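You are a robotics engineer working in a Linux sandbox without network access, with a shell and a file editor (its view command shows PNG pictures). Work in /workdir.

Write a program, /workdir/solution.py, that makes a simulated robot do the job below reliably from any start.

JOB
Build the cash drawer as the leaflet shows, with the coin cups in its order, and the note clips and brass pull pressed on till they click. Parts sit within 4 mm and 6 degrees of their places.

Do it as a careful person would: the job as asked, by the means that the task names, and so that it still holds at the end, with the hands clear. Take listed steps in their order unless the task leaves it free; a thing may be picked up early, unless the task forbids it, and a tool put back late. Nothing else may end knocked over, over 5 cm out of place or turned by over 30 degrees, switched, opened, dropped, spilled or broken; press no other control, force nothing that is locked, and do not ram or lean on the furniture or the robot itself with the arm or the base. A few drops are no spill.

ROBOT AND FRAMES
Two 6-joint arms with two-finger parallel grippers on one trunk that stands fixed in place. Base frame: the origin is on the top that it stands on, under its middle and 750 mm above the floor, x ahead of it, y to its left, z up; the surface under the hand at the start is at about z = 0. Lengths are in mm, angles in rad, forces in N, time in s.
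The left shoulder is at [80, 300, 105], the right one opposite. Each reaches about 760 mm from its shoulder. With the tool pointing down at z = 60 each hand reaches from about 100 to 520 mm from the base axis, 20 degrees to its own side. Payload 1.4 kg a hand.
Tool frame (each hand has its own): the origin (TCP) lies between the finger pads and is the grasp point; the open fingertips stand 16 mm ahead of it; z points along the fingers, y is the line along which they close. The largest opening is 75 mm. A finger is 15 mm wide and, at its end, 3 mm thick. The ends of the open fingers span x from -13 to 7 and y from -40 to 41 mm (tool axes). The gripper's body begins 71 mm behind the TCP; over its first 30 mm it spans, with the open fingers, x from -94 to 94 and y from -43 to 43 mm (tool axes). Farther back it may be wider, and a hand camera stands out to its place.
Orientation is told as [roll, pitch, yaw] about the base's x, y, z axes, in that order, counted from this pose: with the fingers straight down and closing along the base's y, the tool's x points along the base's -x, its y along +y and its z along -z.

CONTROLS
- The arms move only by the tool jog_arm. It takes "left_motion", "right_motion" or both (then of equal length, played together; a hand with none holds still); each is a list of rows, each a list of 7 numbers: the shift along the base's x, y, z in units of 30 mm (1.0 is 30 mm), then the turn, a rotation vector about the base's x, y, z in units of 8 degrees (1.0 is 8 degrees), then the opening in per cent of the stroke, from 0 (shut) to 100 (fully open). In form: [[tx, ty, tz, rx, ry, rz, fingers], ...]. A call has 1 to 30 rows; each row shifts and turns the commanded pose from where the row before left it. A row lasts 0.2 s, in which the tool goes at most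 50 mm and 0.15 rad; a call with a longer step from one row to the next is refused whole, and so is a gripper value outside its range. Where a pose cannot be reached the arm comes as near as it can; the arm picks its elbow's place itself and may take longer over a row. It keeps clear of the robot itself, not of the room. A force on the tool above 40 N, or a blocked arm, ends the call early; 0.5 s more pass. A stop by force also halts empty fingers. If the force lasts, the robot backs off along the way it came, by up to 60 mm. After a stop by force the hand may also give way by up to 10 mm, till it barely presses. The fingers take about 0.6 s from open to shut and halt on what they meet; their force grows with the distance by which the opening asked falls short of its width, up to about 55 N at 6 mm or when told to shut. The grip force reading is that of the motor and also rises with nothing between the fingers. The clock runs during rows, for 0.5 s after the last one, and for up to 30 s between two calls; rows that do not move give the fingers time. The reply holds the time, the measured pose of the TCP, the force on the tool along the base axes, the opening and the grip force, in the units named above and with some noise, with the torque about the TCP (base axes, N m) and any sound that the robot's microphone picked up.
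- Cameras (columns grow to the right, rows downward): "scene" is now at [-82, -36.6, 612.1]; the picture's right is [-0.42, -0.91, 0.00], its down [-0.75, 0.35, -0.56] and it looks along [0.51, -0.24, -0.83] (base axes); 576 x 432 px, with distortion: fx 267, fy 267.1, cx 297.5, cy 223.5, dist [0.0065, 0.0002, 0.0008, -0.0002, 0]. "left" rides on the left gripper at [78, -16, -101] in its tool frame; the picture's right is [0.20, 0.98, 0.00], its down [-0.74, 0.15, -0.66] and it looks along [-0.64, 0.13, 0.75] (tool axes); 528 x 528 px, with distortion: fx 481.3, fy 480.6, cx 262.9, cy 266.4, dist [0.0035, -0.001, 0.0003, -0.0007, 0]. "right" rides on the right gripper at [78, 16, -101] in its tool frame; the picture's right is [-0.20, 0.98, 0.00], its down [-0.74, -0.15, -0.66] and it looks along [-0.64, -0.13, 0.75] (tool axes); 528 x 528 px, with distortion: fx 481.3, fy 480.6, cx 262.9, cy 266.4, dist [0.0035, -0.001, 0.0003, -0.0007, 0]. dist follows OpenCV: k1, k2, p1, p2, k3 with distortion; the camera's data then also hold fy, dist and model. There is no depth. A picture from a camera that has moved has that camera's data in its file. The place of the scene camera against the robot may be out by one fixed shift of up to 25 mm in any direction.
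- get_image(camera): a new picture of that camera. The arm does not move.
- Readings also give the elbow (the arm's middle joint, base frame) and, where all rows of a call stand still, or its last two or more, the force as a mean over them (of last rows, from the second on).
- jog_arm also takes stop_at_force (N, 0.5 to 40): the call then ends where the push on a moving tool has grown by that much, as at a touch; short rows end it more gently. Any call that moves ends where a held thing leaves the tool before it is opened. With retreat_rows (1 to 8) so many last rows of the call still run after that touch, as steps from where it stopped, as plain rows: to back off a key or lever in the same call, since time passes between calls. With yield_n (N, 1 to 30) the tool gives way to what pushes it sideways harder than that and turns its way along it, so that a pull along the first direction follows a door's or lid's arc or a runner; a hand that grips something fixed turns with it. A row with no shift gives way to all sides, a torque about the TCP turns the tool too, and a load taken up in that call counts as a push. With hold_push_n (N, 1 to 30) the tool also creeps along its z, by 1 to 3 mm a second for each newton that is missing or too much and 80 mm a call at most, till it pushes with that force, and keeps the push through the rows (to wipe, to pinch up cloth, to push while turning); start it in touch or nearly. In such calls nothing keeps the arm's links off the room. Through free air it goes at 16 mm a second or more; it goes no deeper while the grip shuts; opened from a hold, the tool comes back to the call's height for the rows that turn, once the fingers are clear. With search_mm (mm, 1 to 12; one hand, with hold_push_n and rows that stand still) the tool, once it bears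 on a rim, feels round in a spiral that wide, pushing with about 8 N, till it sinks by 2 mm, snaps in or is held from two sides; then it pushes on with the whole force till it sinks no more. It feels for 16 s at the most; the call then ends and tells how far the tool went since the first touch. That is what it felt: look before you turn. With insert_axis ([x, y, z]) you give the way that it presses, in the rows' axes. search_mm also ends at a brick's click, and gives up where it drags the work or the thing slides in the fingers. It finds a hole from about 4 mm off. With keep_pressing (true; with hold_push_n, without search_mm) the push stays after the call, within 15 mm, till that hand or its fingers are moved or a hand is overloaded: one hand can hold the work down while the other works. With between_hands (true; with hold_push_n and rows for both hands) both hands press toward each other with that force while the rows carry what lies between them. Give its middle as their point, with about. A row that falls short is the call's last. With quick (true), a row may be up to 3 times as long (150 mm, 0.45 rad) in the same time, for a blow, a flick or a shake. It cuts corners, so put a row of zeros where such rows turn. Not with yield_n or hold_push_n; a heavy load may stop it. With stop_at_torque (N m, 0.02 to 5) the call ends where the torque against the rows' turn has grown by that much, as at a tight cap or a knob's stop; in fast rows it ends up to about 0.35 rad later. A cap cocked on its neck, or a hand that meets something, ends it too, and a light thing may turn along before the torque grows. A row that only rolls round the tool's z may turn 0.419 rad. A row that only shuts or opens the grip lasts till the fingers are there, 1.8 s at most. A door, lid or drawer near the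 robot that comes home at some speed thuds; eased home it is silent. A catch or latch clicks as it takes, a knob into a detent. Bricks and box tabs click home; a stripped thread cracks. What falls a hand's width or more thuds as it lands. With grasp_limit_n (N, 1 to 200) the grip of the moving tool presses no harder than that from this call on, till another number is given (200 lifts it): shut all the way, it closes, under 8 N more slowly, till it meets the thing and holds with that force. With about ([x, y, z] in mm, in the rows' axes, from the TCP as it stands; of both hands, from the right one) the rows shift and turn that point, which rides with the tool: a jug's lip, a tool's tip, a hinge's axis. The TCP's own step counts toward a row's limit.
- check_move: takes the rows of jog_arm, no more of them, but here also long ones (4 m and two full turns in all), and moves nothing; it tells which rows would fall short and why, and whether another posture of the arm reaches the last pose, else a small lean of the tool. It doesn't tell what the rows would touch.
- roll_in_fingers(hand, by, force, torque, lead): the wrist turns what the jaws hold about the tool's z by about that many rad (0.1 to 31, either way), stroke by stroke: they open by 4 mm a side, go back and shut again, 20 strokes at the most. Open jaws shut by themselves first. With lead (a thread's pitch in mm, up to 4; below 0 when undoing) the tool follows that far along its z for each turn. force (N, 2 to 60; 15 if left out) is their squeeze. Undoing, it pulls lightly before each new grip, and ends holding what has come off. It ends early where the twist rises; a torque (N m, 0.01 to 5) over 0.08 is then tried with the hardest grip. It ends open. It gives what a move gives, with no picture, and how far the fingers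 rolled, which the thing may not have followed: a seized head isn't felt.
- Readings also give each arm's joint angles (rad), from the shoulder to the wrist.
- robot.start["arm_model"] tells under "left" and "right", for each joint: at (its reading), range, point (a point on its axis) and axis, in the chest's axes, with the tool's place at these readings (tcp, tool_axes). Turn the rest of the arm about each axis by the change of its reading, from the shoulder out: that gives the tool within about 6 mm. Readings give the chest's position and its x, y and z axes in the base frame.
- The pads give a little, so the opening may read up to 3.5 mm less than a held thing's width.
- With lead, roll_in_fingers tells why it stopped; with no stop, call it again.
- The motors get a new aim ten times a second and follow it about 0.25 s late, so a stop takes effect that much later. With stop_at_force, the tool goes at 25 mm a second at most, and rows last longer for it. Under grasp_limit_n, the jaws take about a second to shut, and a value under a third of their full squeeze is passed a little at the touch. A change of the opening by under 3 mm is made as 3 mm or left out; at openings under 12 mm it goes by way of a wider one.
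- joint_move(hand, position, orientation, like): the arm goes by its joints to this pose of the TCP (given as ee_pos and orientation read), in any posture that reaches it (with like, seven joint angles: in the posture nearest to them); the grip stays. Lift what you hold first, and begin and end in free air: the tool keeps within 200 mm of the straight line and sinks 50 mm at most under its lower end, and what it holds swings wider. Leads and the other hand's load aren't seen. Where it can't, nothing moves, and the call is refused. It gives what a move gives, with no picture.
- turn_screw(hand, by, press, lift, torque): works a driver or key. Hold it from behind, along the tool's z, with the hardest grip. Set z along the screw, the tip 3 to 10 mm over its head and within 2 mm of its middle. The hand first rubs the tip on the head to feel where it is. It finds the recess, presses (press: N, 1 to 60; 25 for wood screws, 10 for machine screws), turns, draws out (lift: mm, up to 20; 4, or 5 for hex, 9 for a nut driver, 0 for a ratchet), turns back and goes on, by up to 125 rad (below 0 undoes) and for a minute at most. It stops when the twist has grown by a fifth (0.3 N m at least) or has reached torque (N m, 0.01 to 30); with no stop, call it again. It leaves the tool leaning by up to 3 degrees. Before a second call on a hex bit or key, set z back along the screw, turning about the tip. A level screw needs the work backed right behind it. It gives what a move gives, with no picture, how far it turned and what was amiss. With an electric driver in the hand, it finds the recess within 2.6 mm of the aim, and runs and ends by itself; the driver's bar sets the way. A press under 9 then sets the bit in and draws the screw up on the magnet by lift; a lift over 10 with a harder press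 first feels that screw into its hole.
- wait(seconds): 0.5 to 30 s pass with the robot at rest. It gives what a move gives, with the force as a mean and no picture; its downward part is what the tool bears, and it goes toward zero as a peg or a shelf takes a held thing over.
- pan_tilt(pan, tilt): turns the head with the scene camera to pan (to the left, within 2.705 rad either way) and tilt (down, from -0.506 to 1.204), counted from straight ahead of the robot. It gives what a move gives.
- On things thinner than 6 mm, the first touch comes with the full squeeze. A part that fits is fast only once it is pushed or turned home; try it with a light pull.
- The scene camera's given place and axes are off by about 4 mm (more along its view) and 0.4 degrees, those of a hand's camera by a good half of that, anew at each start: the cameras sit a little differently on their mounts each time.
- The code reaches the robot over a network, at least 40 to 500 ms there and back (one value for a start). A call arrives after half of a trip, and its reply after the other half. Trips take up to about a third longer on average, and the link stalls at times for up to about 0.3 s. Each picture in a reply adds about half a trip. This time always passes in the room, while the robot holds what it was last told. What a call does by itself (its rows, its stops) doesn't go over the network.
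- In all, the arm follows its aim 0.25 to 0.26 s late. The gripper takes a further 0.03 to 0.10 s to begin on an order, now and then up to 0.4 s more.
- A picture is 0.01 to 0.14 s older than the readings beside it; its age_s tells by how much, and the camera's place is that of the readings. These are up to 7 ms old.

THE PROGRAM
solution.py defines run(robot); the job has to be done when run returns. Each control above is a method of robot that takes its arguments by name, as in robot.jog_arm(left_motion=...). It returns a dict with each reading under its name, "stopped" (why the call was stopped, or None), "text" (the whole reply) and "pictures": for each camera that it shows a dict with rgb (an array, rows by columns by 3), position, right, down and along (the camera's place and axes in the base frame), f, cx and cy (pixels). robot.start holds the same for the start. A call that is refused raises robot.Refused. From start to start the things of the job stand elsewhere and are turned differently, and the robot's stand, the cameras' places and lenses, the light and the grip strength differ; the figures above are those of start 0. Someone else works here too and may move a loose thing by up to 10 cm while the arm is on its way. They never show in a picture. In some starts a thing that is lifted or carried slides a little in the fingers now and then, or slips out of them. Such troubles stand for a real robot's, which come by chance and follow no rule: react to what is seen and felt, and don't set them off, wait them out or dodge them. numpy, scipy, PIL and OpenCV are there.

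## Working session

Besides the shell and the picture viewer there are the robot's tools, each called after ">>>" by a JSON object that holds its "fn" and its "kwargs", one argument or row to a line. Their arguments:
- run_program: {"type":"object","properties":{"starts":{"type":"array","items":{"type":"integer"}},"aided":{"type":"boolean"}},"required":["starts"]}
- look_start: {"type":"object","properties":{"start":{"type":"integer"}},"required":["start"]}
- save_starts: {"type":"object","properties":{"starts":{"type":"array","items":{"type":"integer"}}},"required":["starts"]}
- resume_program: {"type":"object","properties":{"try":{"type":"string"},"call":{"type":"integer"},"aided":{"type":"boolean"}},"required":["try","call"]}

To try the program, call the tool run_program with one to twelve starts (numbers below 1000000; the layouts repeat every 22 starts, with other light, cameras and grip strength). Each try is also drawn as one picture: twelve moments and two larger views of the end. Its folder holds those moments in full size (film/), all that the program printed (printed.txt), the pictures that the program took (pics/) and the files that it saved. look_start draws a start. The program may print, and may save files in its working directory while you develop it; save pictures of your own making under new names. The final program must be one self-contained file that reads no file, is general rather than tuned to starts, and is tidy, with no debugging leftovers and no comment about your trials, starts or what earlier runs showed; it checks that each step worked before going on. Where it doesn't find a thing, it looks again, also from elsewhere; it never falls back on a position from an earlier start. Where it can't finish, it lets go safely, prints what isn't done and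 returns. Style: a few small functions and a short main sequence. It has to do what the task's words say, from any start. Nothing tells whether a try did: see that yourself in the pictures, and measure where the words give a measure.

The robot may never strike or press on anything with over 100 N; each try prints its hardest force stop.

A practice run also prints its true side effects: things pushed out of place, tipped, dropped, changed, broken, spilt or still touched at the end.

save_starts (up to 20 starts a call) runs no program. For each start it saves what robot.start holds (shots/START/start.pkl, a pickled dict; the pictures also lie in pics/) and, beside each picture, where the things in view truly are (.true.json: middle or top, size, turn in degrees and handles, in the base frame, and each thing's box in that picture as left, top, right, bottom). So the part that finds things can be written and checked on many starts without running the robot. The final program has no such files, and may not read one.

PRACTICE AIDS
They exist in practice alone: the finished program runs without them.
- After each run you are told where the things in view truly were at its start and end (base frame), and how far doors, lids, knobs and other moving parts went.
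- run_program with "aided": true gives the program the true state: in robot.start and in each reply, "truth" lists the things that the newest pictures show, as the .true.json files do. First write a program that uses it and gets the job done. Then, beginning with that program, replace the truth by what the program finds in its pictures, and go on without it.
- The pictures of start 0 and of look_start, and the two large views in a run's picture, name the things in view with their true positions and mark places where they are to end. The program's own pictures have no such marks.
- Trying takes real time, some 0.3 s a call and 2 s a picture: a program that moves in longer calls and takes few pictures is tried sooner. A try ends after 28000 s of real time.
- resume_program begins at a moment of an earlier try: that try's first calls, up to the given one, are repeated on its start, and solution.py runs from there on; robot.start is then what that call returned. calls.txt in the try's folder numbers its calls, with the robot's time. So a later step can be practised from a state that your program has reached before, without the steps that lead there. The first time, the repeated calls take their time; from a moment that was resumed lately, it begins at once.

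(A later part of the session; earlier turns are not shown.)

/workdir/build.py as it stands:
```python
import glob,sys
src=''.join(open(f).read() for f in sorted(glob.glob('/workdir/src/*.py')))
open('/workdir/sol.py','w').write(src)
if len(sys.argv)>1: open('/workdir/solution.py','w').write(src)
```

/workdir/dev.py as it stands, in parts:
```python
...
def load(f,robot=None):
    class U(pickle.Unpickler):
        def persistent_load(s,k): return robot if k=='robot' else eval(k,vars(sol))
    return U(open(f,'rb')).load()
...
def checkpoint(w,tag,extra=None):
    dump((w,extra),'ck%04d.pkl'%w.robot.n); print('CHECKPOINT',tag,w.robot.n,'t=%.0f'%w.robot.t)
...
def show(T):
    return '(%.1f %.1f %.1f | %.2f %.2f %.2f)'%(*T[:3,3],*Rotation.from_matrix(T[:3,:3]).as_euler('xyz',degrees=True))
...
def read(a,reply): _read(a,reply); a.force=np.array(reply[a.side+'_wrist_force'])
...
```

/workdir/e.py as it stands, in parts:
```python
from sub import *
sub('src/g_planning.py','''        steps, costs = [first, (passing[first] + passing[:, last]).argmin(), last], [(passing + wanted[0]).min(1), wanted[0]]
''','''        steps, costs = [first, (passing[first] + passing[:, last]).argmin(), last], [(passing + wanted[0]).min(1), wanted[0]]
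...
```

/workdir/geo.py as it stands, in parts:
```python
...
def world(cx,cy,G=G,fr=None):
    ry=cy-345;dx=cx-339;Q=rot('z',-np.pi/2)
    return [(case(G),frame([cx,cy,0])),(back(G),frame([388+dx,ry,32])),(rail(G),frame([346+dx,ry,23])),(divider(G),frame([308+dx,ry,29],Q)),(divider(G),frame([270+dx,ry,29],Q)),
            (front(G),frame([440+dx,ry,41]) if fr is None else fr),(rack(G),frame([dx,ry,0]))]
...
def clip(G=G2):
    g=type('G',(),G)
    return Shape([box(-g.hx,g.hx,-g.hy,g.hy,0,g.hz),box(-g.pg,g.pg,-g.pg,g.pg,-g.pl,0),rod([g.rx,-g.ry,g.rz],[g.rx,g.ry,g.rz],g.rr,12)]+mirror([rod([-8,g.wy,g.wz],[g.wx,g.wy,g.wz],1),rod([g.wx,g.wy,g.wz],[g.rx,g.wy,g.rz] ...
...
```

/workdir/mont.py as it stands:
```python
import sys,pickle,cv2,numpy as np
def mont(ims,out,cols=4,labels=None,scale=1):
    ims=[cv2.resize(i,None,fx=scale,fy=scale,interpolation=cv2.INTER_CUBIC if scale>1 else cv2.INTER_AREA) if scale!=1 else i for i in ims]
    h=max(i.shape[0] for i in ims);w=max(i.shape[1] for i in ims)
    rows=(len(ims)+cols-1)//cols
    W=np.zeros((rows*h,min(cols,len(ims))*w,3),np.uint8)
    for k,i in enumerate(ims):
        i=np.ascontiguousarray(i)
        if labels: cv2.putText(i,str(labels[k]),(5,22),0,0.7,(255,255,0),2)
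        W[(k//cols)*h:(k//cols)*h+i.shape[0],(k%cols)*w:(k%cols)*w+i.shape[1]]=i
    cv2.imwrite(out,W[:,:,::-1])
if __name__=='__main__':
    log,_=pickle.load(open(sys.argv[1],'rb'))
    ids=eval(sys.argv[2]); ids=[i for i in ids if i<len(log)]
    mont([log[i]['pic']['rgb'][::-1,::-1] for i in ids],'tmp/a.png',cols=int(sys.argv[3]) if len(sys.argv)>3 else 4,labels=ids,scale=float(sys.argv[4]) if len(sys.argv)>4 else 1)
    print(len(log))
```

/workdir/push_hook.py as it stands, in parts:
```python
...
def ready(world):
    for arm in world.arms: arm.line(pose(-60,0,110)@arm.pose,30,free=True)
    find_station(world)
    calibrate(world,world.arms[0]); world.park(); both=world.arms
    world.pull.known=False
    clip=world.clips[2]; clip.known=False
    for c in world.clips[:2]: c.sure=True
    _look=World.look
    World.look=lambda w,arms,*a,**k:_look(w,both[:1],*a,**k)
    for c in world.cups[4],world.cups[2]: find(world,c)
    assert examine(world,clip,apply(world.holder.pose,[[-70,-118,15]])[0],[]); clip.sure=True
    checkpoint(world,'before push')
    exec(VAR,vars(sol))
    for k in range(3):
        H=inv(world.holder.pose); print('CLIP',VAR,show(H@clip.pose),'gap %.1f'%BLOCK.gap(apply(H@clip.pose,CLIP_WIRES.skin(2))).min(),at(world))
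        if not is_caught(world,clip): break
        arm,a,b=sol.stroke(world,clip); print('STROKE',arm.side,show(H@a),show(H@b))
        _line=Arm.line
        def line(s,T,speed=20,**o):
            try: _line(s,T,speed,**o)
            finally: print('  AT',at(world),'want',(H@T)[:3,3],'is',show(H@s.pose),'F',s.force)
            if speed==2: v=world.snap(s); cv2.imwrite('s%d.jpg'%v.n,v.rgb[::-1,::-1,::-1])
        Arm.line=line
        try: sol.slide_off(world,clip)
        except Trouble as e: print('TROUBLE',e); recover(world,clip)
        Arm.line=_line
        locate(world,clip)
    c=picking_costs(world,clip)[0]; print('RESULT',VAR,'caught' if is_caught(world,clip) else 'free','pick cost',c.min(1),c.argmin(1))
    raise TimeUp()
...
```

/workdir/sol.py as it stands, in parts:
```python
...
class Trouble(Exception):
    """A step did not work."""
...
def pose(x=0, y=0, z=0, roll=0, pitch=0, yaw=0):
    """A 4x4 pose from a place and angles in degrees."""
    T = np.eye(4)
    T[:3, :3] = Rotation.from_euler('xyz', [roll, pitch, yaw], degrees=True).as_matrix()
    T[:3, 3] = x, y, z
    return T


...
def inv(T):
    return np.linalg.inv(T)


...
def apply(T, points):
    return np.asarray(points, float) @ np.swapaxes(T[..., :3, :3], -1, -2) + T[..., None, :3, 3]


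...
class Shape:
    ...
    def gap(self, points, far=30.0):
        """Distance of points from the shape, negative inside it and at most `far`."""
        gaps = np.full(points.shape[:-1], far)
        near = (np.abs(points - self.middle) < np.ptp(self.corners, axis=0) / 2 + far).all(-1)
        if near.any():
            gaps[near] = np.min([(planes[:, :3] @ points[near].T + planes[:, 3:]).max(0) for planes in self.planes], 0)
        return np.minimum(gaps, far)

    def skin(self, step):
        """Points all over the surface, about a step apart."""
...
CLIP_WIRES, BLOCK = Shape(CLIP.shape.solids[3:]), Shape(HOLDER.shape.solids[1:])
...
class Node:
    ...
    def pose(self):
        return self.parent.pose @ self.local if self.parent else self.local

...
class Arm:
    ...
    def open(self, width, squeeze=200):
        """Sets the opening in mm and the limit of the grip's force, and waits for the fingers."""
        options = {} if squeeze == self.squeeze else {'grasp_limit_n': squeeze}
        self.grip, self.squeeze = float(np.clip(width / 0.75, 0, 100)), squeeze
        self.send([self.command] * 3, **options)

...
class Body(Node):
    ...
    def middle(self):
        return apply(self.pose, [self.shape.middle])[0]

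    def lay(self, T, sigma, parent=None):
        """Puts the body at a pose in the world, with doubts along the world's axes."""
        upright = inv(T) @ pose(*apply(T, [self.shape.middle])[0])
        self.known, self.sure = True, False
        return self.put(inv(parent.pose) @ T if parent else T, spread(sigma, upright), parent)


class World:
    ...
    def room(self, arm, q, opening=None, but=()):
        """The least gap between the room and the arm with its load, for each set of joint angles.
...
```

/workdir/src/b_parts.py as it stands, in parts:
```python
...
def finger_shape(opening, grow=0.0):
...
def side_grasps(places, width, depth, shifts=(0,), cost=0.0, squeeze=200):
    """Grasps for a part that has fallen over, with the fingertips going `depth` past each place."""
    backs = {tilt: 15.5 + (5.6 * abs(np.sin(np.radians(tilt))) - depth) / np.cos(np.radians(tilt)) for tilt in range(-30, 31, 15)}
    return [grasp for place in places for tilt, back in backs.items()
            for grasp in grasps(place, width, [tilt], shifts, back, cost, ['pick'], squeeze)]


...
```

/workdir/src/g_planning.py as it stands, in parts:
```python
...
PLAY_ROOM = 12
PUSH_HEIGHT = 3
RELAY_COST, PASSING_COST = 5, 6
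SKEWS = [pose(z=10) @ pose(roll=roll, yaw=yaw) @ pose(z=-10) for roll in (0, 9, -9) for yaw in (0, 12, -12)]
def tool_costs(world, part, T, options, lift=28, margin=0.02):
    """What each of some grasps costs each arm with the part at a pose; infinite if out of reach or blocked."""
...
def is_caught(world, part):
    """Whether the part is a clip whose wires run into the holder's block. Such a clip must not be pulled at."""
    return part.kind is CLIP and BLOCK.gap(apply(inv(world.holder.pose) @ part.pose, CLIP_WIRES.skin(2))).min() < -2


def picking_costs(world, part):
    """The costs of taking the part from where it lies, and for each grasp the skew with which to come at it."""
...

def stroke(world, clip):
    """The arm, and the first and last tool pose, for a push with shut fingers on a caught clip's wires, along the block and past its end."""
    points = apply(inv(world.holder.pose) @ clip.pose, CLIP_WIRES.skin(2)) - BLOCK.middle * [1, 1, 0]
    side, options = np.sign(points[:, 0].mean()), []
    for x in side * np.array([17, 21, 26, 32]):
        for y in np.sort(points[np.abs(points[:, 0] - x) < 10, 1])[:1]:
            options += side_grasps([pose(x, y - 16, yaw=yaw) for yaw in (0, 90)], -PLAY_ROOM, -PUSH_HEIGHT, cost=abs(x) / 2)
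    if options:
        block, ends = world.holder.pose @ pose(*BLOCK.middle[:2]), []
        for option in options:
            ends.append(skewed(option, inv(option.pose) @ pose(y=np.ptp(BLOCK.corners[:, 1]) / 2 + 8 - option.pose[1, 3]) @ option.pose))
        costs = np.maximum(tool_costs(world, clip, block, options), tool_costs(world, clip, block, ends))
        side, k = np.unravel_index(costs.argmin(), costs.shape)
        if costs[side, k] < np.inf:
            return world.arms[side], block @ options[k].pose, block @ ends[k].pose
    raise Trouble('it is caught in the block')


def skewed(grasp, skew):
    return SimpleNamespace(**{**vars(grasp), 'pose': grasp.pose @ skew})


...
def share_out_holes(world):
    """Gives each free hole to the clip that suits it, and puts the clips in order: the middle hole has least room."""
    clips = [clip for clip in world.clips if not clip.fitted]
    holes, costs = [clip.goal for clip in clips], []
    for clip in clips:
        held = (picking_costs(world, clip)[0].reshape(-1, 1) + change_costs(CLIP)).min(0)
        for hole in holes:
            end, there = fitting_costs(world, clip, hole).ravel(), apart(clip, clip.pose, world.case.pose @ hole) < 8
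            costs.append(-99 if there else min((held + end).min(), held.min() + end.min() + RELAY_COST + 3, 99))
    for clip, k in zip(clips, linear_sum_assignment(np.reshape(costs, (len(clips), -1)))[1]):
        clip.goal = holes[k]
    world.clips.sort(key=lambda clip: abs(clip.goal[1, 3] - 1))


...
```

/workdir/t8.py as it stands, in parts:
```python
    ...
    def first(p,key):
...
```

>>> {"fn": "run_program", "kwargs": {
  "starts": [266,288,310,332,354,376]
}}

```text
start 266: the program ran to its end; ended at 205 s after 65 calls; force stops 0; side effects: none; picture: runs/065_start266/film.png
truly, at the start (base frame, mm): notched cross rail middle [296.0, -510.0, 23.0], turned -90.0 degrees; drawer divider middle [220.0, -510.0, 29.0], turned -90.0 degrees; drawer divider middle [258.0, -510.0, 29.0], turned -90.0 degrees; grooved back board middle [338.0, -510.0, 32.0], turned -90.0 degrees; oak drawer front middle [390.0, -510.0, 41.0], turned -90.0 degrees; coin cup middle [114.0, 41.0, 27.0], turned 51.0 degrees; coin cup middle [181.0, 185.0, 27.0], turned 17.0 degrees; coin cup middle [-13.0, 106.0, 27.0], turned -19.0 degrees; coin cup middle [69.0, -122.0, 27.0], turned -69.0 degrees; coin cup middle [282.0, 151.0, 27.0], turned -31.0 degrees; coin cup middle [240.0, 68.0, 27.0], turned -87.0 degrees; note clip middle [376.0, 200.0, 34.0], turned -90.0 degrees; note clip middle [376.0, 150.0, 34.0], turned -90.0 degrees; note clip middle [349.0, 34.0, 13.0], turned 72.0 degrees; brass edge pull middle [287.0, 258.0, 9.0], turned 177.0 degrees; yellow plug middle [290.0, 330.0, 7.0], turned -93.0 degrees
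truly, at the end (base frame, mm): notched cross rail middle [296.0, -510.0, 23.0], turned -90.0 degrees; drawer divider middle [220.0, -510.0, 29.0], turned -90.0 degrees; drawer divider middle [258.0, -510.0, 29.0], turned -90.0 degrees; grooved back board middle [338.0, -510.0, 32.0], turned -90.0 degrees; oak drawer front middle [390.0, -510.0, 41.0], turned -90.0 degrees; coin cup middle [114.0, 41.0, 27.0], turned 51.0 degrees; coin cup middle [181.0, 185.0, 27.0], turned 17.0 degrees; coin cup middle [-13.0, 106.0, 27.0], turned -19.0 degrees; coin cup middle [69.0, -122.0, 27.0], turned -69.0 degrees; coin cup middle [282.0, 151.0, 27.0], turned -31.0 degrees; coin cup middle [240.0, 68.0, 27.0], turned -87.0 degrees; note clip middle [376.0, 200.0, 34.0], turned -90.0 degrees; note clip middle [376.0, 150.0, 34.0], turned -90.0 degrees; note clip middle [355.0, 90.0, 13.0], turned 23.0 degrees; brass edge pull middle [287.0, 258.0, 9.0], turned 177.0 degrees; wire brush middle [560.0, 60.0, 120.0], turned -90.0 degrees
TIME UP
END t=205 calls=65 real=212 cpu=56 mem=243

start 288: the program ran to its end; ended at 172 s after 61 calls; force stops 0; side effects: none; picture: runs/065_start288/film.png
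truly, at the start (base frame, mm): notched cross rail middle [296.0, -510.0, 23.0], turned -90.0 degrees; drawer divider middle [220.0, -510.0, 29.0], turned -90.0 degrees; drawer divider middle [258.0, -510.0, 29.0], turned -90.0 degrees; grooved back board middle [338.0, -510.0, 32.0], turned -90.0 degrees; oak drawer front middle [390.0, -510.0, 41.0], turned -90.0 degrees; coin cup middle [114.0, 41.0, 27.0], turned 51.0 degrees; coin cup middle [181.0, 185.0, 27.0], turned 17.0 degrees; coin cup middle [-13.0, 106.0, 27.0], turned -19.0 degrees; coin cup middle [69.0, -122.0, 27.0], turned -69.0 degrees; coin cup middle [282.0, 151.0, 27.0], turned -31.0 degrees; coin cup middle [240.0, 68.0, 27.0], turned -87.0 degrees; note clip middle [376.0, 200.0, 34.0], turned -90.0 degrees; note clip middle [376.0, 150.0, 34.0], turned -90.0 degrees; note clip middle [349.0, 34.0, 13.0], turned 72.0 degrees; brass edge pull middle [287.0, 258.0, 9.0], turned 177.0 degrees; yellow plug middle [290.0, 330.0, 7.0], turned -93.0 degrees
truly, at the end (base frame, mm): notched cross rail middle [296.0, -510.0, 23.0], turned -90.0 degrees; drawer divider middle [220.0, -510.0, 29.0], turned -90.0 degrees; drawer divider middle [258.0, -510.0, 29.0], turned -90.0 degrees; grooved back board middle [338.0, -510.0, 32.0], turned -90.0 degrees; oak drawer front middle [390.0, -510.0, 41.0], turned -90.0 degrees; coin cup middle [114.0, 41.0, 27.0], turned 51.0 degrees; coin cup middle [181.0, 185.0, 27.0], turned 17.0 degrees; coin cup middle [-13.0, 106.0, 27.0], turned -19.0 degrees; coin cup middle [69.0, -122.0, 27.0], turned -69.0 degrees; coin cup middle [282.0, 151.0, 27.0], turned -31.0 degrees; coin cup middle [240.0, 68.0, 27.0], turned -87.0 degrees; note clip middle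 [376.0, 200.0, 34.0], turned -90.0 degrees; note clip middle [376.0, 150.0, 34.0], turned -90.0 degrees; note clip middle [379.0, 83.0, 8.0], turned 58.0 degrees; brass edge pull middle [287.0, 258.0, 9.0], turned 177.0 degrees; yellow plug middle [290.0, 330.0, 7.0], turned -93.0 degrees
TIME UP
END t=172 calls=61 real=200 cpu=61 mem=244

start 310: the program ran to its end; ended at 222 s after 73 calls; force stops 1, the hardest at 40 N; side effects: none; picture: runs/065_start310/film.png
truly, at the start (base frame, mm): notched cross rail middle [296.0, -510.0, 23.0], turned -90.0 degrees; drawer divider middle [220.0, -510.0, 29.0], turned -90.0 degrees; drawer divider middle [258.0, -510.0, 29.0], turned -90.0 degrees; grooved back board middle [338.0, -510.0, 32.0], turned -90.0 degrees; oak drawer front middle [390.0, -510.0, 41.0], turned -90.0 degrees; coin cup middle [114.0, 41.0, 27.0], turned 51.0 degrees; coin cup middle [181.0, 185.0, 27.0], turned 17.0 degrees; coin cup middle [-13.0, 106.0, 27.0], turned -19.0 degrees; coin cup middle [69.0, -122.0, 27.0], turned -69.0 degrees; coin cup middle [282.0, 151.0, 27.0], turned -31.0 degrees; coin cup middle [240.0, 68.0, 27.0], turned -87.0 degrees; note clip middle [376.0, 200.0, 34.0], turned -90.0 degrees; note clip middle [376.0, 150.0, 34.0], turned -90.0 degrees; note clip middle [349.0, 34.0, 13.0], turned 72.0 degrees; brass edge pull middle [287.0, 258.0, 9.0], turned 177.0 degrees; yellow plug middle [290.0, 330.0, 7.0], turned -93.0 degrees
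truly, at the end (base frame, mm): notched cross rail middle [296.0, -510.0, 23.0], turned -90.0 degrees; drawer divider middle [220.0, -510.0, 29.0], turned -90.0 degrees; drawer divider middle [258.0, -510.0, 29.0], turned -90.0 degrees; grooved back board middle [338.0, -510.0, 32.0], turned -90.0 degrees; oak drawer front middle [390.0, -510.0, 41.0], turned -90.0 degrees; coin cup middle [114.0, 41.0, 27.0], turned 51.0 degrees; coin cup middle [181.0, 185.0, 27.0], turned 17.0 degrees; coin cup middle [-13.0, 106.0, 27.0], turned -19.0 degrees; coin cup middle [69.0, -122.0, 27.0], turned -69.0 degrees; coin cup middle [282.0, 151.0, 27.0], turned -31.0 degrees; coin cup middle [240.0, 68.0, 27.0], turned -87.0 degrees; note clip middle [376.0, 200.0, 34.0], turned -90.0 degrees; note clip middle [376.0, 150.0, 34.0], turned -90.0 degrees; note clip middle [381.0, 87.0, 14.0], turned -157.0 degrees; brass edge pull middle [287.0, 258.0, 9.0], turned 177.0 degrees; wire brush middle [560.0, 60.0, 120.0], turned -90.0 degrees
TIME UP
END t=222 calls=73 real=225 cpu=67 mem=242

start 332: the program ran to its end; ended at 315 s after 107 calls; force stops 0; side effects: none; picture: runs/065_start332/film.png
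truly, at the start (base frame, mm): notched cross rail middle [296.0, -510.0, 23.0], turned -90.0 degrees; drawer divider middle [220.0, -510.0, 29.0], turned -90.0 degrees; drawer divider middle [258.0, -510.0, 29.0], turned -90.0 degrees; grooved back board middle [338.0, -510.0, 32.0], turned -90.0 degrees; oak drawer front middle [390.0, -510.0, 41.0], turned -90.0 degrees; coin cup middle [114.0, 41.0, 27.0], turned 51.0 degrees; coin cup middle [181.0, 185.0, 27.0], turned 17.0 degrees; coin cup middle [-13.0, 106.0, 27.0], turned -19.0 degrees; coin cup middle [69.0, -122.0, 27.0], turned -69.0 degrees; coin cup middle [282.0, 151.0, 27.0], turned -31.0 degrees; coin cup middle [240.0, 68.0, 27.0], turned -87.0 degrees; note clip middle [376.0, 200.0, 34.0], turned -90.0 degrees; note clip middle [376.0, 150.0, 34.0], turned -90.0 degrees; note clip middle [349.0, 34.0, 13.0], turned 72.0 degrees; brass edge pull middle [287.0, 258.0, 9.0], turned 177.0 degrees; yellow plug middle [290.0, 330.0, 7.0], turned -93.0 degrees
truly, at the end (base frame, mm): notched cross rail middle [296.0, -510.0, 23.0], turned -90.0 degrees; drawer divider middle [220.0, -510.0, 29.0], turned -90.0 degrees; drawer divider middle [258.0, -510.0, 29.0], turned -90.0 degrees; grooved back board middle [338.0, -510.0, 32.0], turned -90.0 degrees; oak drawer front middle [390.0, -510.0, 41.0], turned -90.0 degrees; coin cup middle [114.0, 41.0, 27.0], turned 51.0 degrees; coin cup middle [181.0, 185.0, 27.0], turned 17.0 degrees; coin cup middle [-13.0, 106.0, 27.0], turned -19.0 degrees; coin cup middle [69.0, -122.0, 27.0], turned -69.0 degrees; coin cup middle [282.0, 151.0, 27.0], turned -31.0 degrees; coin cup middle [240.0, 68.0, 27.0], turned -87.0 degrees; note clip middle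 [376.0, 200.0, 34.0], turned -90.0 degrees; note clip middle [376.0, 150.0, 34.0], turned -90.0 degrees; note clip middle [403.0, 67.0, 8.0], turned 93.0 degrees; brass edge pull middle [287.0, 258.0, 9.0], turned 177.0 degrees; wire brush middle [560.0, 60.0, 120.0], turned -90.0 degrees
TIME UP
END t=315 calls=107 real=281 cpu=66 mem=239

start 354: the program ran to its end; ended at 197 s after 68 calls; force stops 0; side effects: none; picture: runs/065_start354/film.png
truly, at the start (base frame, mm): notched cross rail middle [296.0, -510.0, 23.0], turned -90.0 degrees; drawer divider middle [220.0, -510.0, 29.0], turned -90.0 degrees; drawer divider middle [258.0, -510.0, 29.0], turned -90.0 degrees; grooved back board middle [338.0, -510.0, 32.0], turned -90.0 degrees; oak drawer front middle [390.0, -510.0, 41.0], turned -90.0 degrees; coin cup middle [114.0, 41.0, 27.0], turned 51.0 degrees; coin cup middle [181.0, 185.0, 27.0], turned 17.0 degrees; coin cup middle [-13.0, 106.0, 27.0], turned -19.0 degrees; coin cup middle [69.0, -122.0, 27.0], turned -69.0 degrees; coin cup middle [282.0, 151.0, 27.0], turned -31.0 degrees; coin cup middle [240.0, 68.0, 27.0], turned -87.0 degrees; note clip middle [376.0, 200.0, 34.0], turned -90.0 degrees; note clip middle [376.0, 150.0, 34.0], turned -90.0 degrees; note clip middle [349.0, 34.0, 13.0], turned 72.0 degrees; brass edge pull middle [287.0, 258.0, 9.0], turned 177.0 degrees; yellow plug middle [290.0, 330.0, 7.0], turned -93.0 degrees
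truly, at the end (base frame, mm): notched cross rail middle [296.0, -510.0, 23.0], turned -90.0 degrees; drawer divider middle [220.0, -510.0, 29.0], turned -90.0 degrees; drawer divider middle [258.0, -510.0, 29.0], turned -90.0 degrees; grooved back board middle [338.0, -510.0, 32.0], turned -90.0 degrees; oak drawer front middle [390.0, -510.0, 41.0], turned -90.0 degrees; coin cup middle [114.0, 41.0, 27.0], turned 51.0 degrees; coin cup middle [181.0, 185.0, 27.0], turned 17.0 degrees; coin cup middle [-13.0, 106.0, 27.0], turned -19.0 degrees; coin cup middle [69.0, -122.0, 27.0], turned -69.0 degrees; coin cup middle [282.0, 151.0, 27.0], turned -31.0 degrees; coin cup middle [240.0, 68.0, 27.0], turned -87.0 degrees; note clip middle [376.0, 200.0, 34.0], turned -90.0 degrees; note clip middle [376.0, 150.0, 34.0], turned -90.0 degrees; note clip middle [370.0, 94.0, 13.0], turned -178.0 degrees; brass edge pull middle [287.0, 258.0, 9.0], turned 177.0 degrees; yellow plug middle [290.0, 330.0, 7.0], turned -93.0 degrees
TIME UP
END t=197 calls=68 real=210 cpu=55 mem=243

start 376: the program ran to its end; ended at 166 s after 56 calls; force stops 0; side effects: none; picture: runs/065_start376/film.png
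truly, at the start (base frame, mm): notched cross rail middle [296.0, -510.0, 23.0], turned -90.0 degrees; drawer divider middle [220.0, -510.0, 29.0], turned -90.0 degrees; drawer divider middle [258.0, -510.0, 29.0], turned -90.0 degrees; grooved back board middle [338.0, -510.0, 32.0], turned -90.0 degrees; oak drawer front middle [390.0, -510.0, 41.0], turned -90.0 degrees; coin cup middle [114.0, 41.0, 27.0], turned 51.0 degrees; coin cup middle [181.0, 185.0, 27.0], turned 17.0 degrees; coin cup middle [-13.0, 106.0, 27.0], turned -19.0 degrees; coin cup middle [69.0, -122.0, 27.0], turned -69.0 degrees; coin cup middle [282.0, 151.0, 27.0], turned -31.0 degrees; coin cup middle [240.0, 68.0, 27.0], turned -87.0 degrees; note clip middle [376.0, 200.0, 34.0], turned -90.0 degrees; note clip middle [376.0, 150.0, 34.0], turned -90.0 degrees; note clip middle [349.0, 34.0, 13.0], turned 72.0 degrees; brass edge pull middle [287.0, 258.0, 9.0], turned 177.0 degrees; yellow plug middle [290.0, 330.0, 7.0], turned -93.0 degrees
truly, at the end (base frame, mm): notched cross rail middle [296.0, -510.0, 23.0], turned -90.0 degrees; drawer divider middle [220.0, -510.0, 29.0], turned -90.0 degrees; drawer divider middle [258.0, -510.0, 29.0], turned -90.0 degrees; grooved back board middle [338.0, -510.0, 32.0], turned -90.0 degrees; oak drawer front middle [390.0, -510.0, 41.0], turned -90.0 degrees; coin cup middle [114.0, 41.0, 27.0], turned 51.0 degrees; coin cup middle [181.0, 185.0, 27.0], turned 17.0 degrees; coin cup middle [-13.0, 106.0, 27.0], turned -19.0 degrees; coin cup middle [69.0, -122.0, 27.0], turned -69.0 degrees; coin cup middle [282.0, 151.0, 27.0], turned -31.0 degrees; coin cup middle [240.0, 68.0, 27.0], turned -87.0 degrees; note clip middle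 [376.0, 200.0, 34.0], turned -90.0 degrees; note clip middle [377.0, 154.0, 34.0], turned -95.0 degrees; note clip middle [375.0, 96.0, 8.0], turned 39.0 degrees; brass edge pull middle [287.0, 258.0, 9.0], turned 177.0 degrees; wire brush middle [560.0, 60.0, 120.0], turned -90.0 degrees
TIME UP
END t=165 calls=56 real=173 cpu=49 mem=242
```

```bash
cd /workdir; for d in runs/065_start*; do echo "== $d"; grep -h "^CLIP\|^STROKE\|  AT\|TROUBLE\|RESULT\|stopped in\|heard\|^find\|Error" $d/log.txt | sed -n '/^CLIP/,$p' | sed 's/the left arm was stopped: stopped //; s/(left hand): the force on the tool passed its limit//' | cut -c1-150; done
```

```text
== runs/065_start266
CLIP PUSH_HEIGHT=3 (-25.8 -129.4 12.8 | -90.04 -0.05 -40.41) gap -7.7 [39]
STROKE right (-78.1 -127.3 19.2 | 180.00 30.00 180.00) (-78.1 -71.5 19.2 | 180.00 30.00 180.00)
  AT [47] want [ -78.1  -127.27   19.22] is (-78.1 -126.6 20.9 | 179.82 29.77 180.00) F [-1.6  0.1  2.8]
  AT [49] want [-78.1  -71.5   19.22] is (-76.9 -70.6 22.8 | 179.10 29.98 179.50) F [-2.9 -8.2 -1. ]
  AT [53] want [-106.57  -71.54   75.03] is (-105.4 -69.6 73.5 | 178.96 30.03 179.43) F [ 1.8  3.  -1.8]
find note clip [61]
CLIP PUSH_HEIGHT=3 (-30.9 -90.5 12.7 | -90.03 -0.06 -69.09) gap 10.9 [65]
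RESULT PUSH_HEIGHT=3 free pick cost [0.3  6.21] [24 22]
== runs/065_start288
CLIP PUSH_HEIGHT=10 (-25.8 -130.0 12.5 | -90.10 0.04 -40.50) gap -7.7 [39]
STROKE left (-67.0 -120.7 26.4 | 180.00 15.00 90.00) (-67.0 -71.5 26.4 | 180.00 15.00 90.00)
  AT [43] want [ -67.   -120.71   26.42] is (-66.3 -119.7 29.6 | 179.92 15.19 90.19) F [0.4 0.7 2.2]
  AT [46] want [-67.   -71.5   26.42] is (-66.6 -72.6 24.7 | -179.93 15.08 89.86) F [ 4.9 -5.5 -0.7]
  AT [50] want [-70.08 -56.88  82.44] is (-70.6 -57.0 80.6 | -178.68 14.66 90.06) F [-1.6 -1.1 -3.3]
find note clip [55]
CLIP PUSH_HEIGHT=10 (-1.7 -88.5 19.7 | -179.99 -38.99 -32.06) gap 3.9 [61]
RESULT PUSH_HEIGHT=10 free pick cost [3.07 7.45] [59 67]
== runs/065_start310
CLIP PUSH_HEIGHT=3 (-25.7 -129.6 12.9 | -89.97 0.01 -40.31) gap -7.7 [44]
STROKE right (-78.1 -127.6 19.2 | -180.00 30.00 -180.00) (-78.1 -71.5 19.2 | 180.00 30.00 180.00)
  AT [52] want [ -78.1  -127.56   19.22] is (-78.8 -127.3 21.4 | 179.59 30.03 179.63) F [0.1 0.2 2.3]
   [55] heard: thud / stops so far: 1, the hardest at 40 N / stopped in row 13 (right hand): the force on the tool passed its limit at 40 N (the readi
  AT [55] want [-78.1  -71.5   19.22] is (-81.2 -95.6 20.5 | -178.78 29.29 -179.36) F [ 0.6  1.1 -0.5]
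TROUBLE the right arm was stopped: stopped in row 13 (right hand): the force on the tool passed its limit at 40 N (the readings are from after the sto
  AT [58] want [-105.28  -95.38   64.17] is (-105.3 -93.8 60.9 | -178.67 28.70 -179.29) F [ 0.2 -0.2 -3.1]
find note clip [67]
CLIP PUSH_HEIGHT=3 (-18.4 -103.5 6.8 | -30.67 25.31 -81.07) gap 7.2 [73]
RESULT PUSH_HEIGHT=3 free pick cost [inf inf] [0 0]
== runs/065_start332
CLIP PUSH_HEIGHT=10 (-25.5 -129.7 12.8 | -90.06 -0.01 -40.37) gap -7.9 [39]
STROKE left (-67.0 -120.5 26.4 | 180.00 15.00 90.00) (-67.0 -71.5 26.4 | 180.00 15.00 90.00)
  AT [43] want [ -67.   -120.47   26.42] is (-66.1 -120.1 29.0 | 179.71 15.38 90.09) F [1.2 0.7 2.9]
   [47] heard: thud
  AT [48] want [-67.   -71.5   26.42] is (-69.3 -74.8 24.8 | -179.08 15.89 89.86) F [ 5.1 -4.5 -0.3]
  AT [52] want [-69.45 -58.3   82.18] is (-70.3 -59.0 80.9 | -178.37 15.77 89.84) F [-1.  -1.1 -3.7]
find note clip [57]
CLIP PUSH_HEIGHT=10 (29.2 -79.8 19.9 | 179.97 -39.04 3.19) gap -4.2 [63]
STROKE right (-33.0 -123.7 26.2 | -180.00 30.00 -90.00) (-33.0 -71.5 26.2 | -180.00 30.00 -90.00)
  AT [70] want [ -33.   -123.72   26.22] is (-31.6 -124.4 28.6 | -180.00 30.07 -90.01) F [0.2 0.  2.2]
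  AT [73] want [-33.   -71.5   26.22] is (-32.3 -72.0 28.9 | -179.62 30.26 -90.17) F [-5.9 -7.  -1.3]
  AT [77] want [ -28.61 -102.36   82.34] is (-28.8 -101.8 79.3 | -178.32 30.59 -89.92) F [-0.3  0.2 -3.4]
CLIP PUSH_HEIGHT=10 (29.0 -79.5 20.1 | -179.99 -39.23 3.43) gap -4.1 [84]
STROKE right (-33.0 -123.7 26.2 | -180.00 30.00 -90.00) (-33.0 -71.5 26.2 | -180.00 30.00 -90.00)
  AT [92] want [ -33.   -123.69   26.22] is (-32.3 -125.5 28.0 | -179.90 30.21 -90.15) F [ 0.7 -0.5  2.2]
  AT [97] want [-33.   -71.5   26.22] is (-31.2 -72.0 29.4 | -179.36 30.30 -89.98) F [-6.1 -6.9 -0.9]
  AT [101] want [ -28.26 -102.6    82.39] is (-28.1 -103.4 79.6 | -178.44 30.33 -89.90) F [-0.3  0.3 -3.3]
RESULT PUSH_HEIGHT=10 caught pick cost [inf inf] [0 0]
== runs/065_start354
CLIP PUSH_HEIGHT=3 (-25.9 -129.5 12.8 | -90.06 -0.03 -40.48) gap -7.6 [40]
STROKE right (-78.1 -127.3 19.2 | -180.00 30.00 -180.00) (-78.1 -71.5 19.2 | -180.00 30.00 -180.00)
  AT [47] want [ -78.1  -127.27   19.22] is (-80.2 -128.8 20.6 | -179.82 29.88 -179.88) F [-1.9 -1.1  5. ]
  AT [52] want [-78.1  -71.5   19.22] is (-77.9 -71.4 21.4 | -179.68 30.64 -179.94) F [-5.2 -8.5 -0.4]
  AT [56] want [-109.58  -67.65   74.54] is (-108.6 -68.1 70.4 | 179.24 29.97 179.72) F [ 0.8 -0.7 -3.4]
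find note clip [64]
CLIP PUSH_HEIGHT=3 (-26.4 -17.9 12.8 | 90.02 0.10 86.30) gap 1.1 [68]
RESULT PUSH_HEIGHT=3 free pick cost [1.83  inf] [35  0]
== runs/065_start376
CLIP PUSH_HEIGHT=10 (-25.5 -129.7 12.6 | -90.17 0.14 -40.45) gap -8.0 [37]
STROKE left (-67.0 -120.4 26.4 | 180.00 15.00 90.00) (-67.0 -71.5 26.4 | 180.00 15.00 90.00)
  AT [41] want [ -67.   -120.41   26.42] is (-67.3 -119.2 25.5 | -179.79 14.89 90.24) F [1.6 0.2 2.8]
  AT [43] want [-67.   -71.5   26.42] is (-68.2 -74.6 24.4 | -178.91 15.84 90.15) F [ 5.1 -4.4 -0.1]
  AT [47] want [-70.51 -58.09  81.43] is (-70.0 -57.8 78.4 | -177.90 15.89 90.37) F [-0.8 -0.7 -3.2]
find note clip [52]
CLIP PUSH_HEIGHT=10 (-14.0 -85.2 19.9 | -179.96 -39.04 -50.40) gap 6.8 [56]
RESULT PUSH_HEIGHT=10 free pick cost [4.05 8.08] [63 52]
```

```bash
cd /workdir; python - <<'E'
import cv2,glob
from mont import mont
ims=[];lab=[]
for d in sorted(glob.glob('runs/065_start*')):
    f=sorted(glob.glob(d+'/o*.jpg'))[-1]; ims.append(cv2.imread(f)[...,::-1]); lab.append(d[-3:]+' '+f[-8:-4])
mont(ims,'tmp/a.png',cols=3,labels=lab)
E
```

```text
(no output)
```

View /workdir/tmp/a.png

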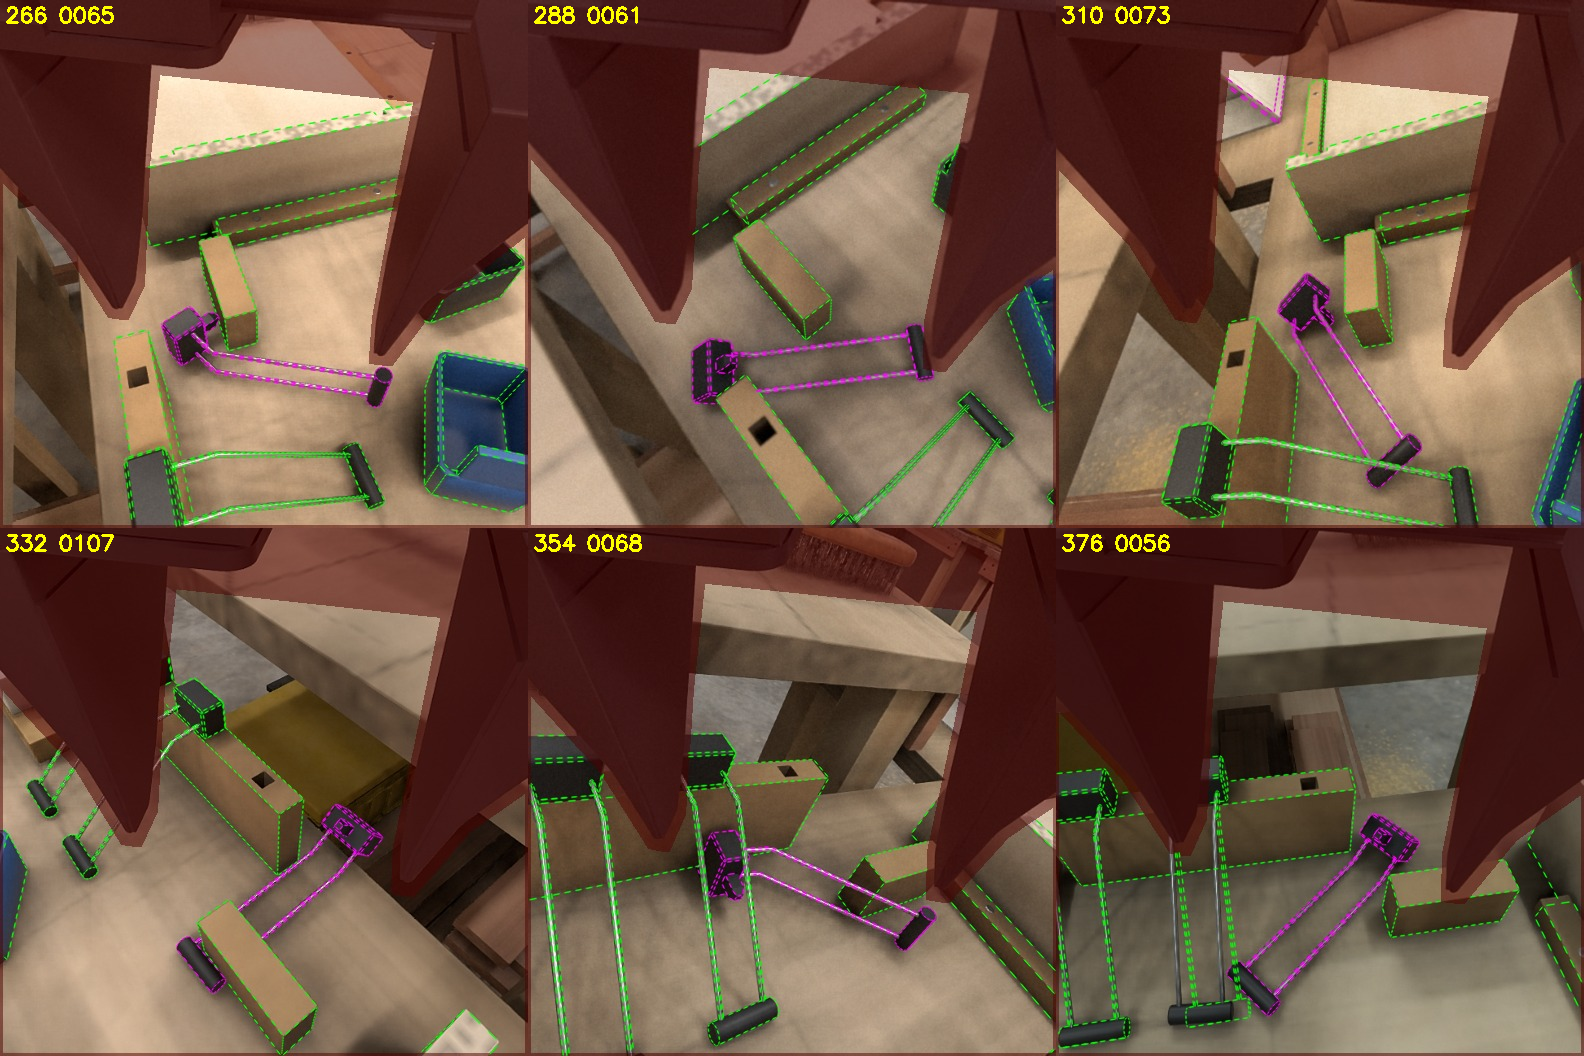

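```bash
cd /workdir; python - <<'E'
p='src/g_planning.py'; s=open(p).read()
a=s.index('def stroke('); b=s.index('def skewed(')
s=s[:a]+'''def stroke(world, clip):
    """The arm and the first and last tool pose for pushing a caught clip along the block, and past its end, with shut fingers."""
    block, firsts = world.holder.pose @ pose(*BLOCK.middle[:2]), []
    points = apply(inv(block) @ clip.pose, CLIP_WIRES.skin(2))
    for x in range(-62, 63, 5):
        near = points[np.abs(points[:, 0] - x) < 7]
        if len(near):
            behind = pose(x, near[:, 1].min() - 16, max(1.5, near[:, 2].max() - 12))
            firsts += side_grasps([behind, behind @ pose(yaw=90)], -PLAY_ROOM, 0, cost=abs(abs(x) - OFFSET) / 2)
    firsts = [first for first in firsts if finger_shape(0).gap(apply(inv(block @ first.pose) @ clip.pose, clip.shape.skin(2))).min() > 2]
    lasts = [skewed(first, inv(first.pose) @ pose(y=36 - first.pose[1, 3]) @ first.pose) for first in firsts]
    costs = np.maximum(tool_costs(world, clip, block, firsts), tool_costs(world, clip, block, lasts))
    if costs.min() == np.inf:
        raise Trouble('it is caught in the block')
    side, k = divmod(costs.argmin(), len(firsts))
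    return world.arms[side], block @ firsts[k].pose, block @ lasts[k].pose


'''+s[b:]
s=s.replace("PUSH_HEIGHT = 3\n","OFFSET = 17\n")
s=s.replace('''    """Gives each free hole to the clip that suits it, and puts the clips in order: the middle hole has least room."""''','''    """Gives each free hole to the clip that suits it, and puts the clips in order: the tight middle hole first, a caught clip last."""''')
s=s.replace("held.min() + end.min() + RELAY_COST + 3, 99))","held.min() + end.min() + RELAY_COST + 3, 99 - abs(hole[1, 3]) / 9))")
s=s.replace("world.clips.sort(key=lambda clip: abs(clip.goal[1, 3] - 1))","world.clips.sort(key=lambda clip: (is_caught(world, clip), abs(clip.goal[1, 3] - 1)))")
open(p,'w').write(s)
p='push_hook.py'; s=open(p).read()
s=s.replace("    c=picking_costs(world,clip)[0];","    for o in world.clips[:2]+world.cups: o.known=False\n    checkpoint(world,'after'); c=picking_costs(world,clip)[0];")
open(p,'w').write(s)
E
python build.py; cp push_hook.py hook.py; cat > z3.py <<'E'
import dev,sol,numpy as np,time
from dev import *
f=finger_shape(0)
def t(w,clip):
    H=inv(w.holder.pose); print(show(H@clip.pose),is_caught(w,clip))
    for sol.OFFSET in 17,42:
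        t0=time.time()
        try: arm,a,b=sol.stroke(w,clip); print('  ',arm.side,show(H@a),'%.1f'%(H@b)[1,3],'gap %.1f'%f.gap(apply(inv(a)@clip.pose,clip.shape.skin(2))).min(),'tip z %.1f'%apply(a,f.corners)[:,2].min(),'%.0fs'%(time.time()-t0))
        except Trouble as e: print('  ',e)
w,_=dev.load('runs/064_start464/ck0824.pkl'); clip=[c for c in w.clips if not c.fitted][0]; t(w,clip)
for n in 860,892,918:
    w,arm,pic=dev.load('runs/064_start464/v%04d.pkl'%n); t(w,[c for c in w.clips if not c.fitted][0])
w,_=dev.load('runs/064_start464/ck0824.pkl'); clip=[c for c in w.clips if not c.fitted][0]
clip.lay(w.holder.pose@pose(29.2,-79.8,19.9,179.97,-39.04,3.19),[1]*6); t(w,clip)
clip.lay(w.holder.pose@pose(-18.4,-103.5,6.8,-30.67,25.31,-81.07),[1]*6); print(picking_costs(w,clip)[0].min(1))
E
python z3.py; echo "OFFSET=17 OFFSET=42" > variants.txt
```

```text
(-26.0 -129.6 12.9 | -90.17 0.17 -40.56) True
   left (-67.0 -122.9 27.3 | 180.00 15.00 90.00) -71.0 gap 6.6 tip z 10.9 2s
   left (-92.0 -127.4 26.5 | 180.00 0.00 180.00) -71.0 gap 11.1 tip z 11.0 2s
(-32.9 -138.9 12.5 | -58.73 25.03 -57.70) True
   left (-67.0 -129.3 37.1 | 180.00 15.00 90.00) -71.0 gap 5.6 tip z 20.7 2s
   left (-92.0 -122.6 36.4 | 180.00 0.00 180.00) -71.0 gap 5.8 tip z 20.9 2s
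(-13.7 -89.2 13.5 | -77.52 18.53 4.88) True
   left (-32.0 -110.4 35.0 | 180.00 0.00 90.00) -71.0 gap 6.5 tip z 19.5 1s
   right (-96.4 -158.8 43.6 | 180.00 15.00 180.00) -71.0 gap 7.4 tip z 27.2 1s
(-15.0 -91.6 13.5 | -68.85 19.80 16.38) True
   left (-32.0 -119.9 35.4 | 180.00 0.00 90.00) -71.0 gap 6.0 tip z 19.9 1s
   left (-22.0 -107.2 33.9 | 180.00 0.00 90.00) -71.0 gap 4.6 tip z 18.4 1s
(29.2 -79.8 19.9 | 179.97 -39.04 3.19) True
   left (-67.0 -106.4 17.9 | 180.00 15.00 90.00) -71.0 gap 5.3 tip z 1.5 1s
   left (-26.4 -107.4 17.7 | 180.00 30.00 180.00) -71.0 gap 11.0 tip z 1.5 1s
[  inf 28.16]
```

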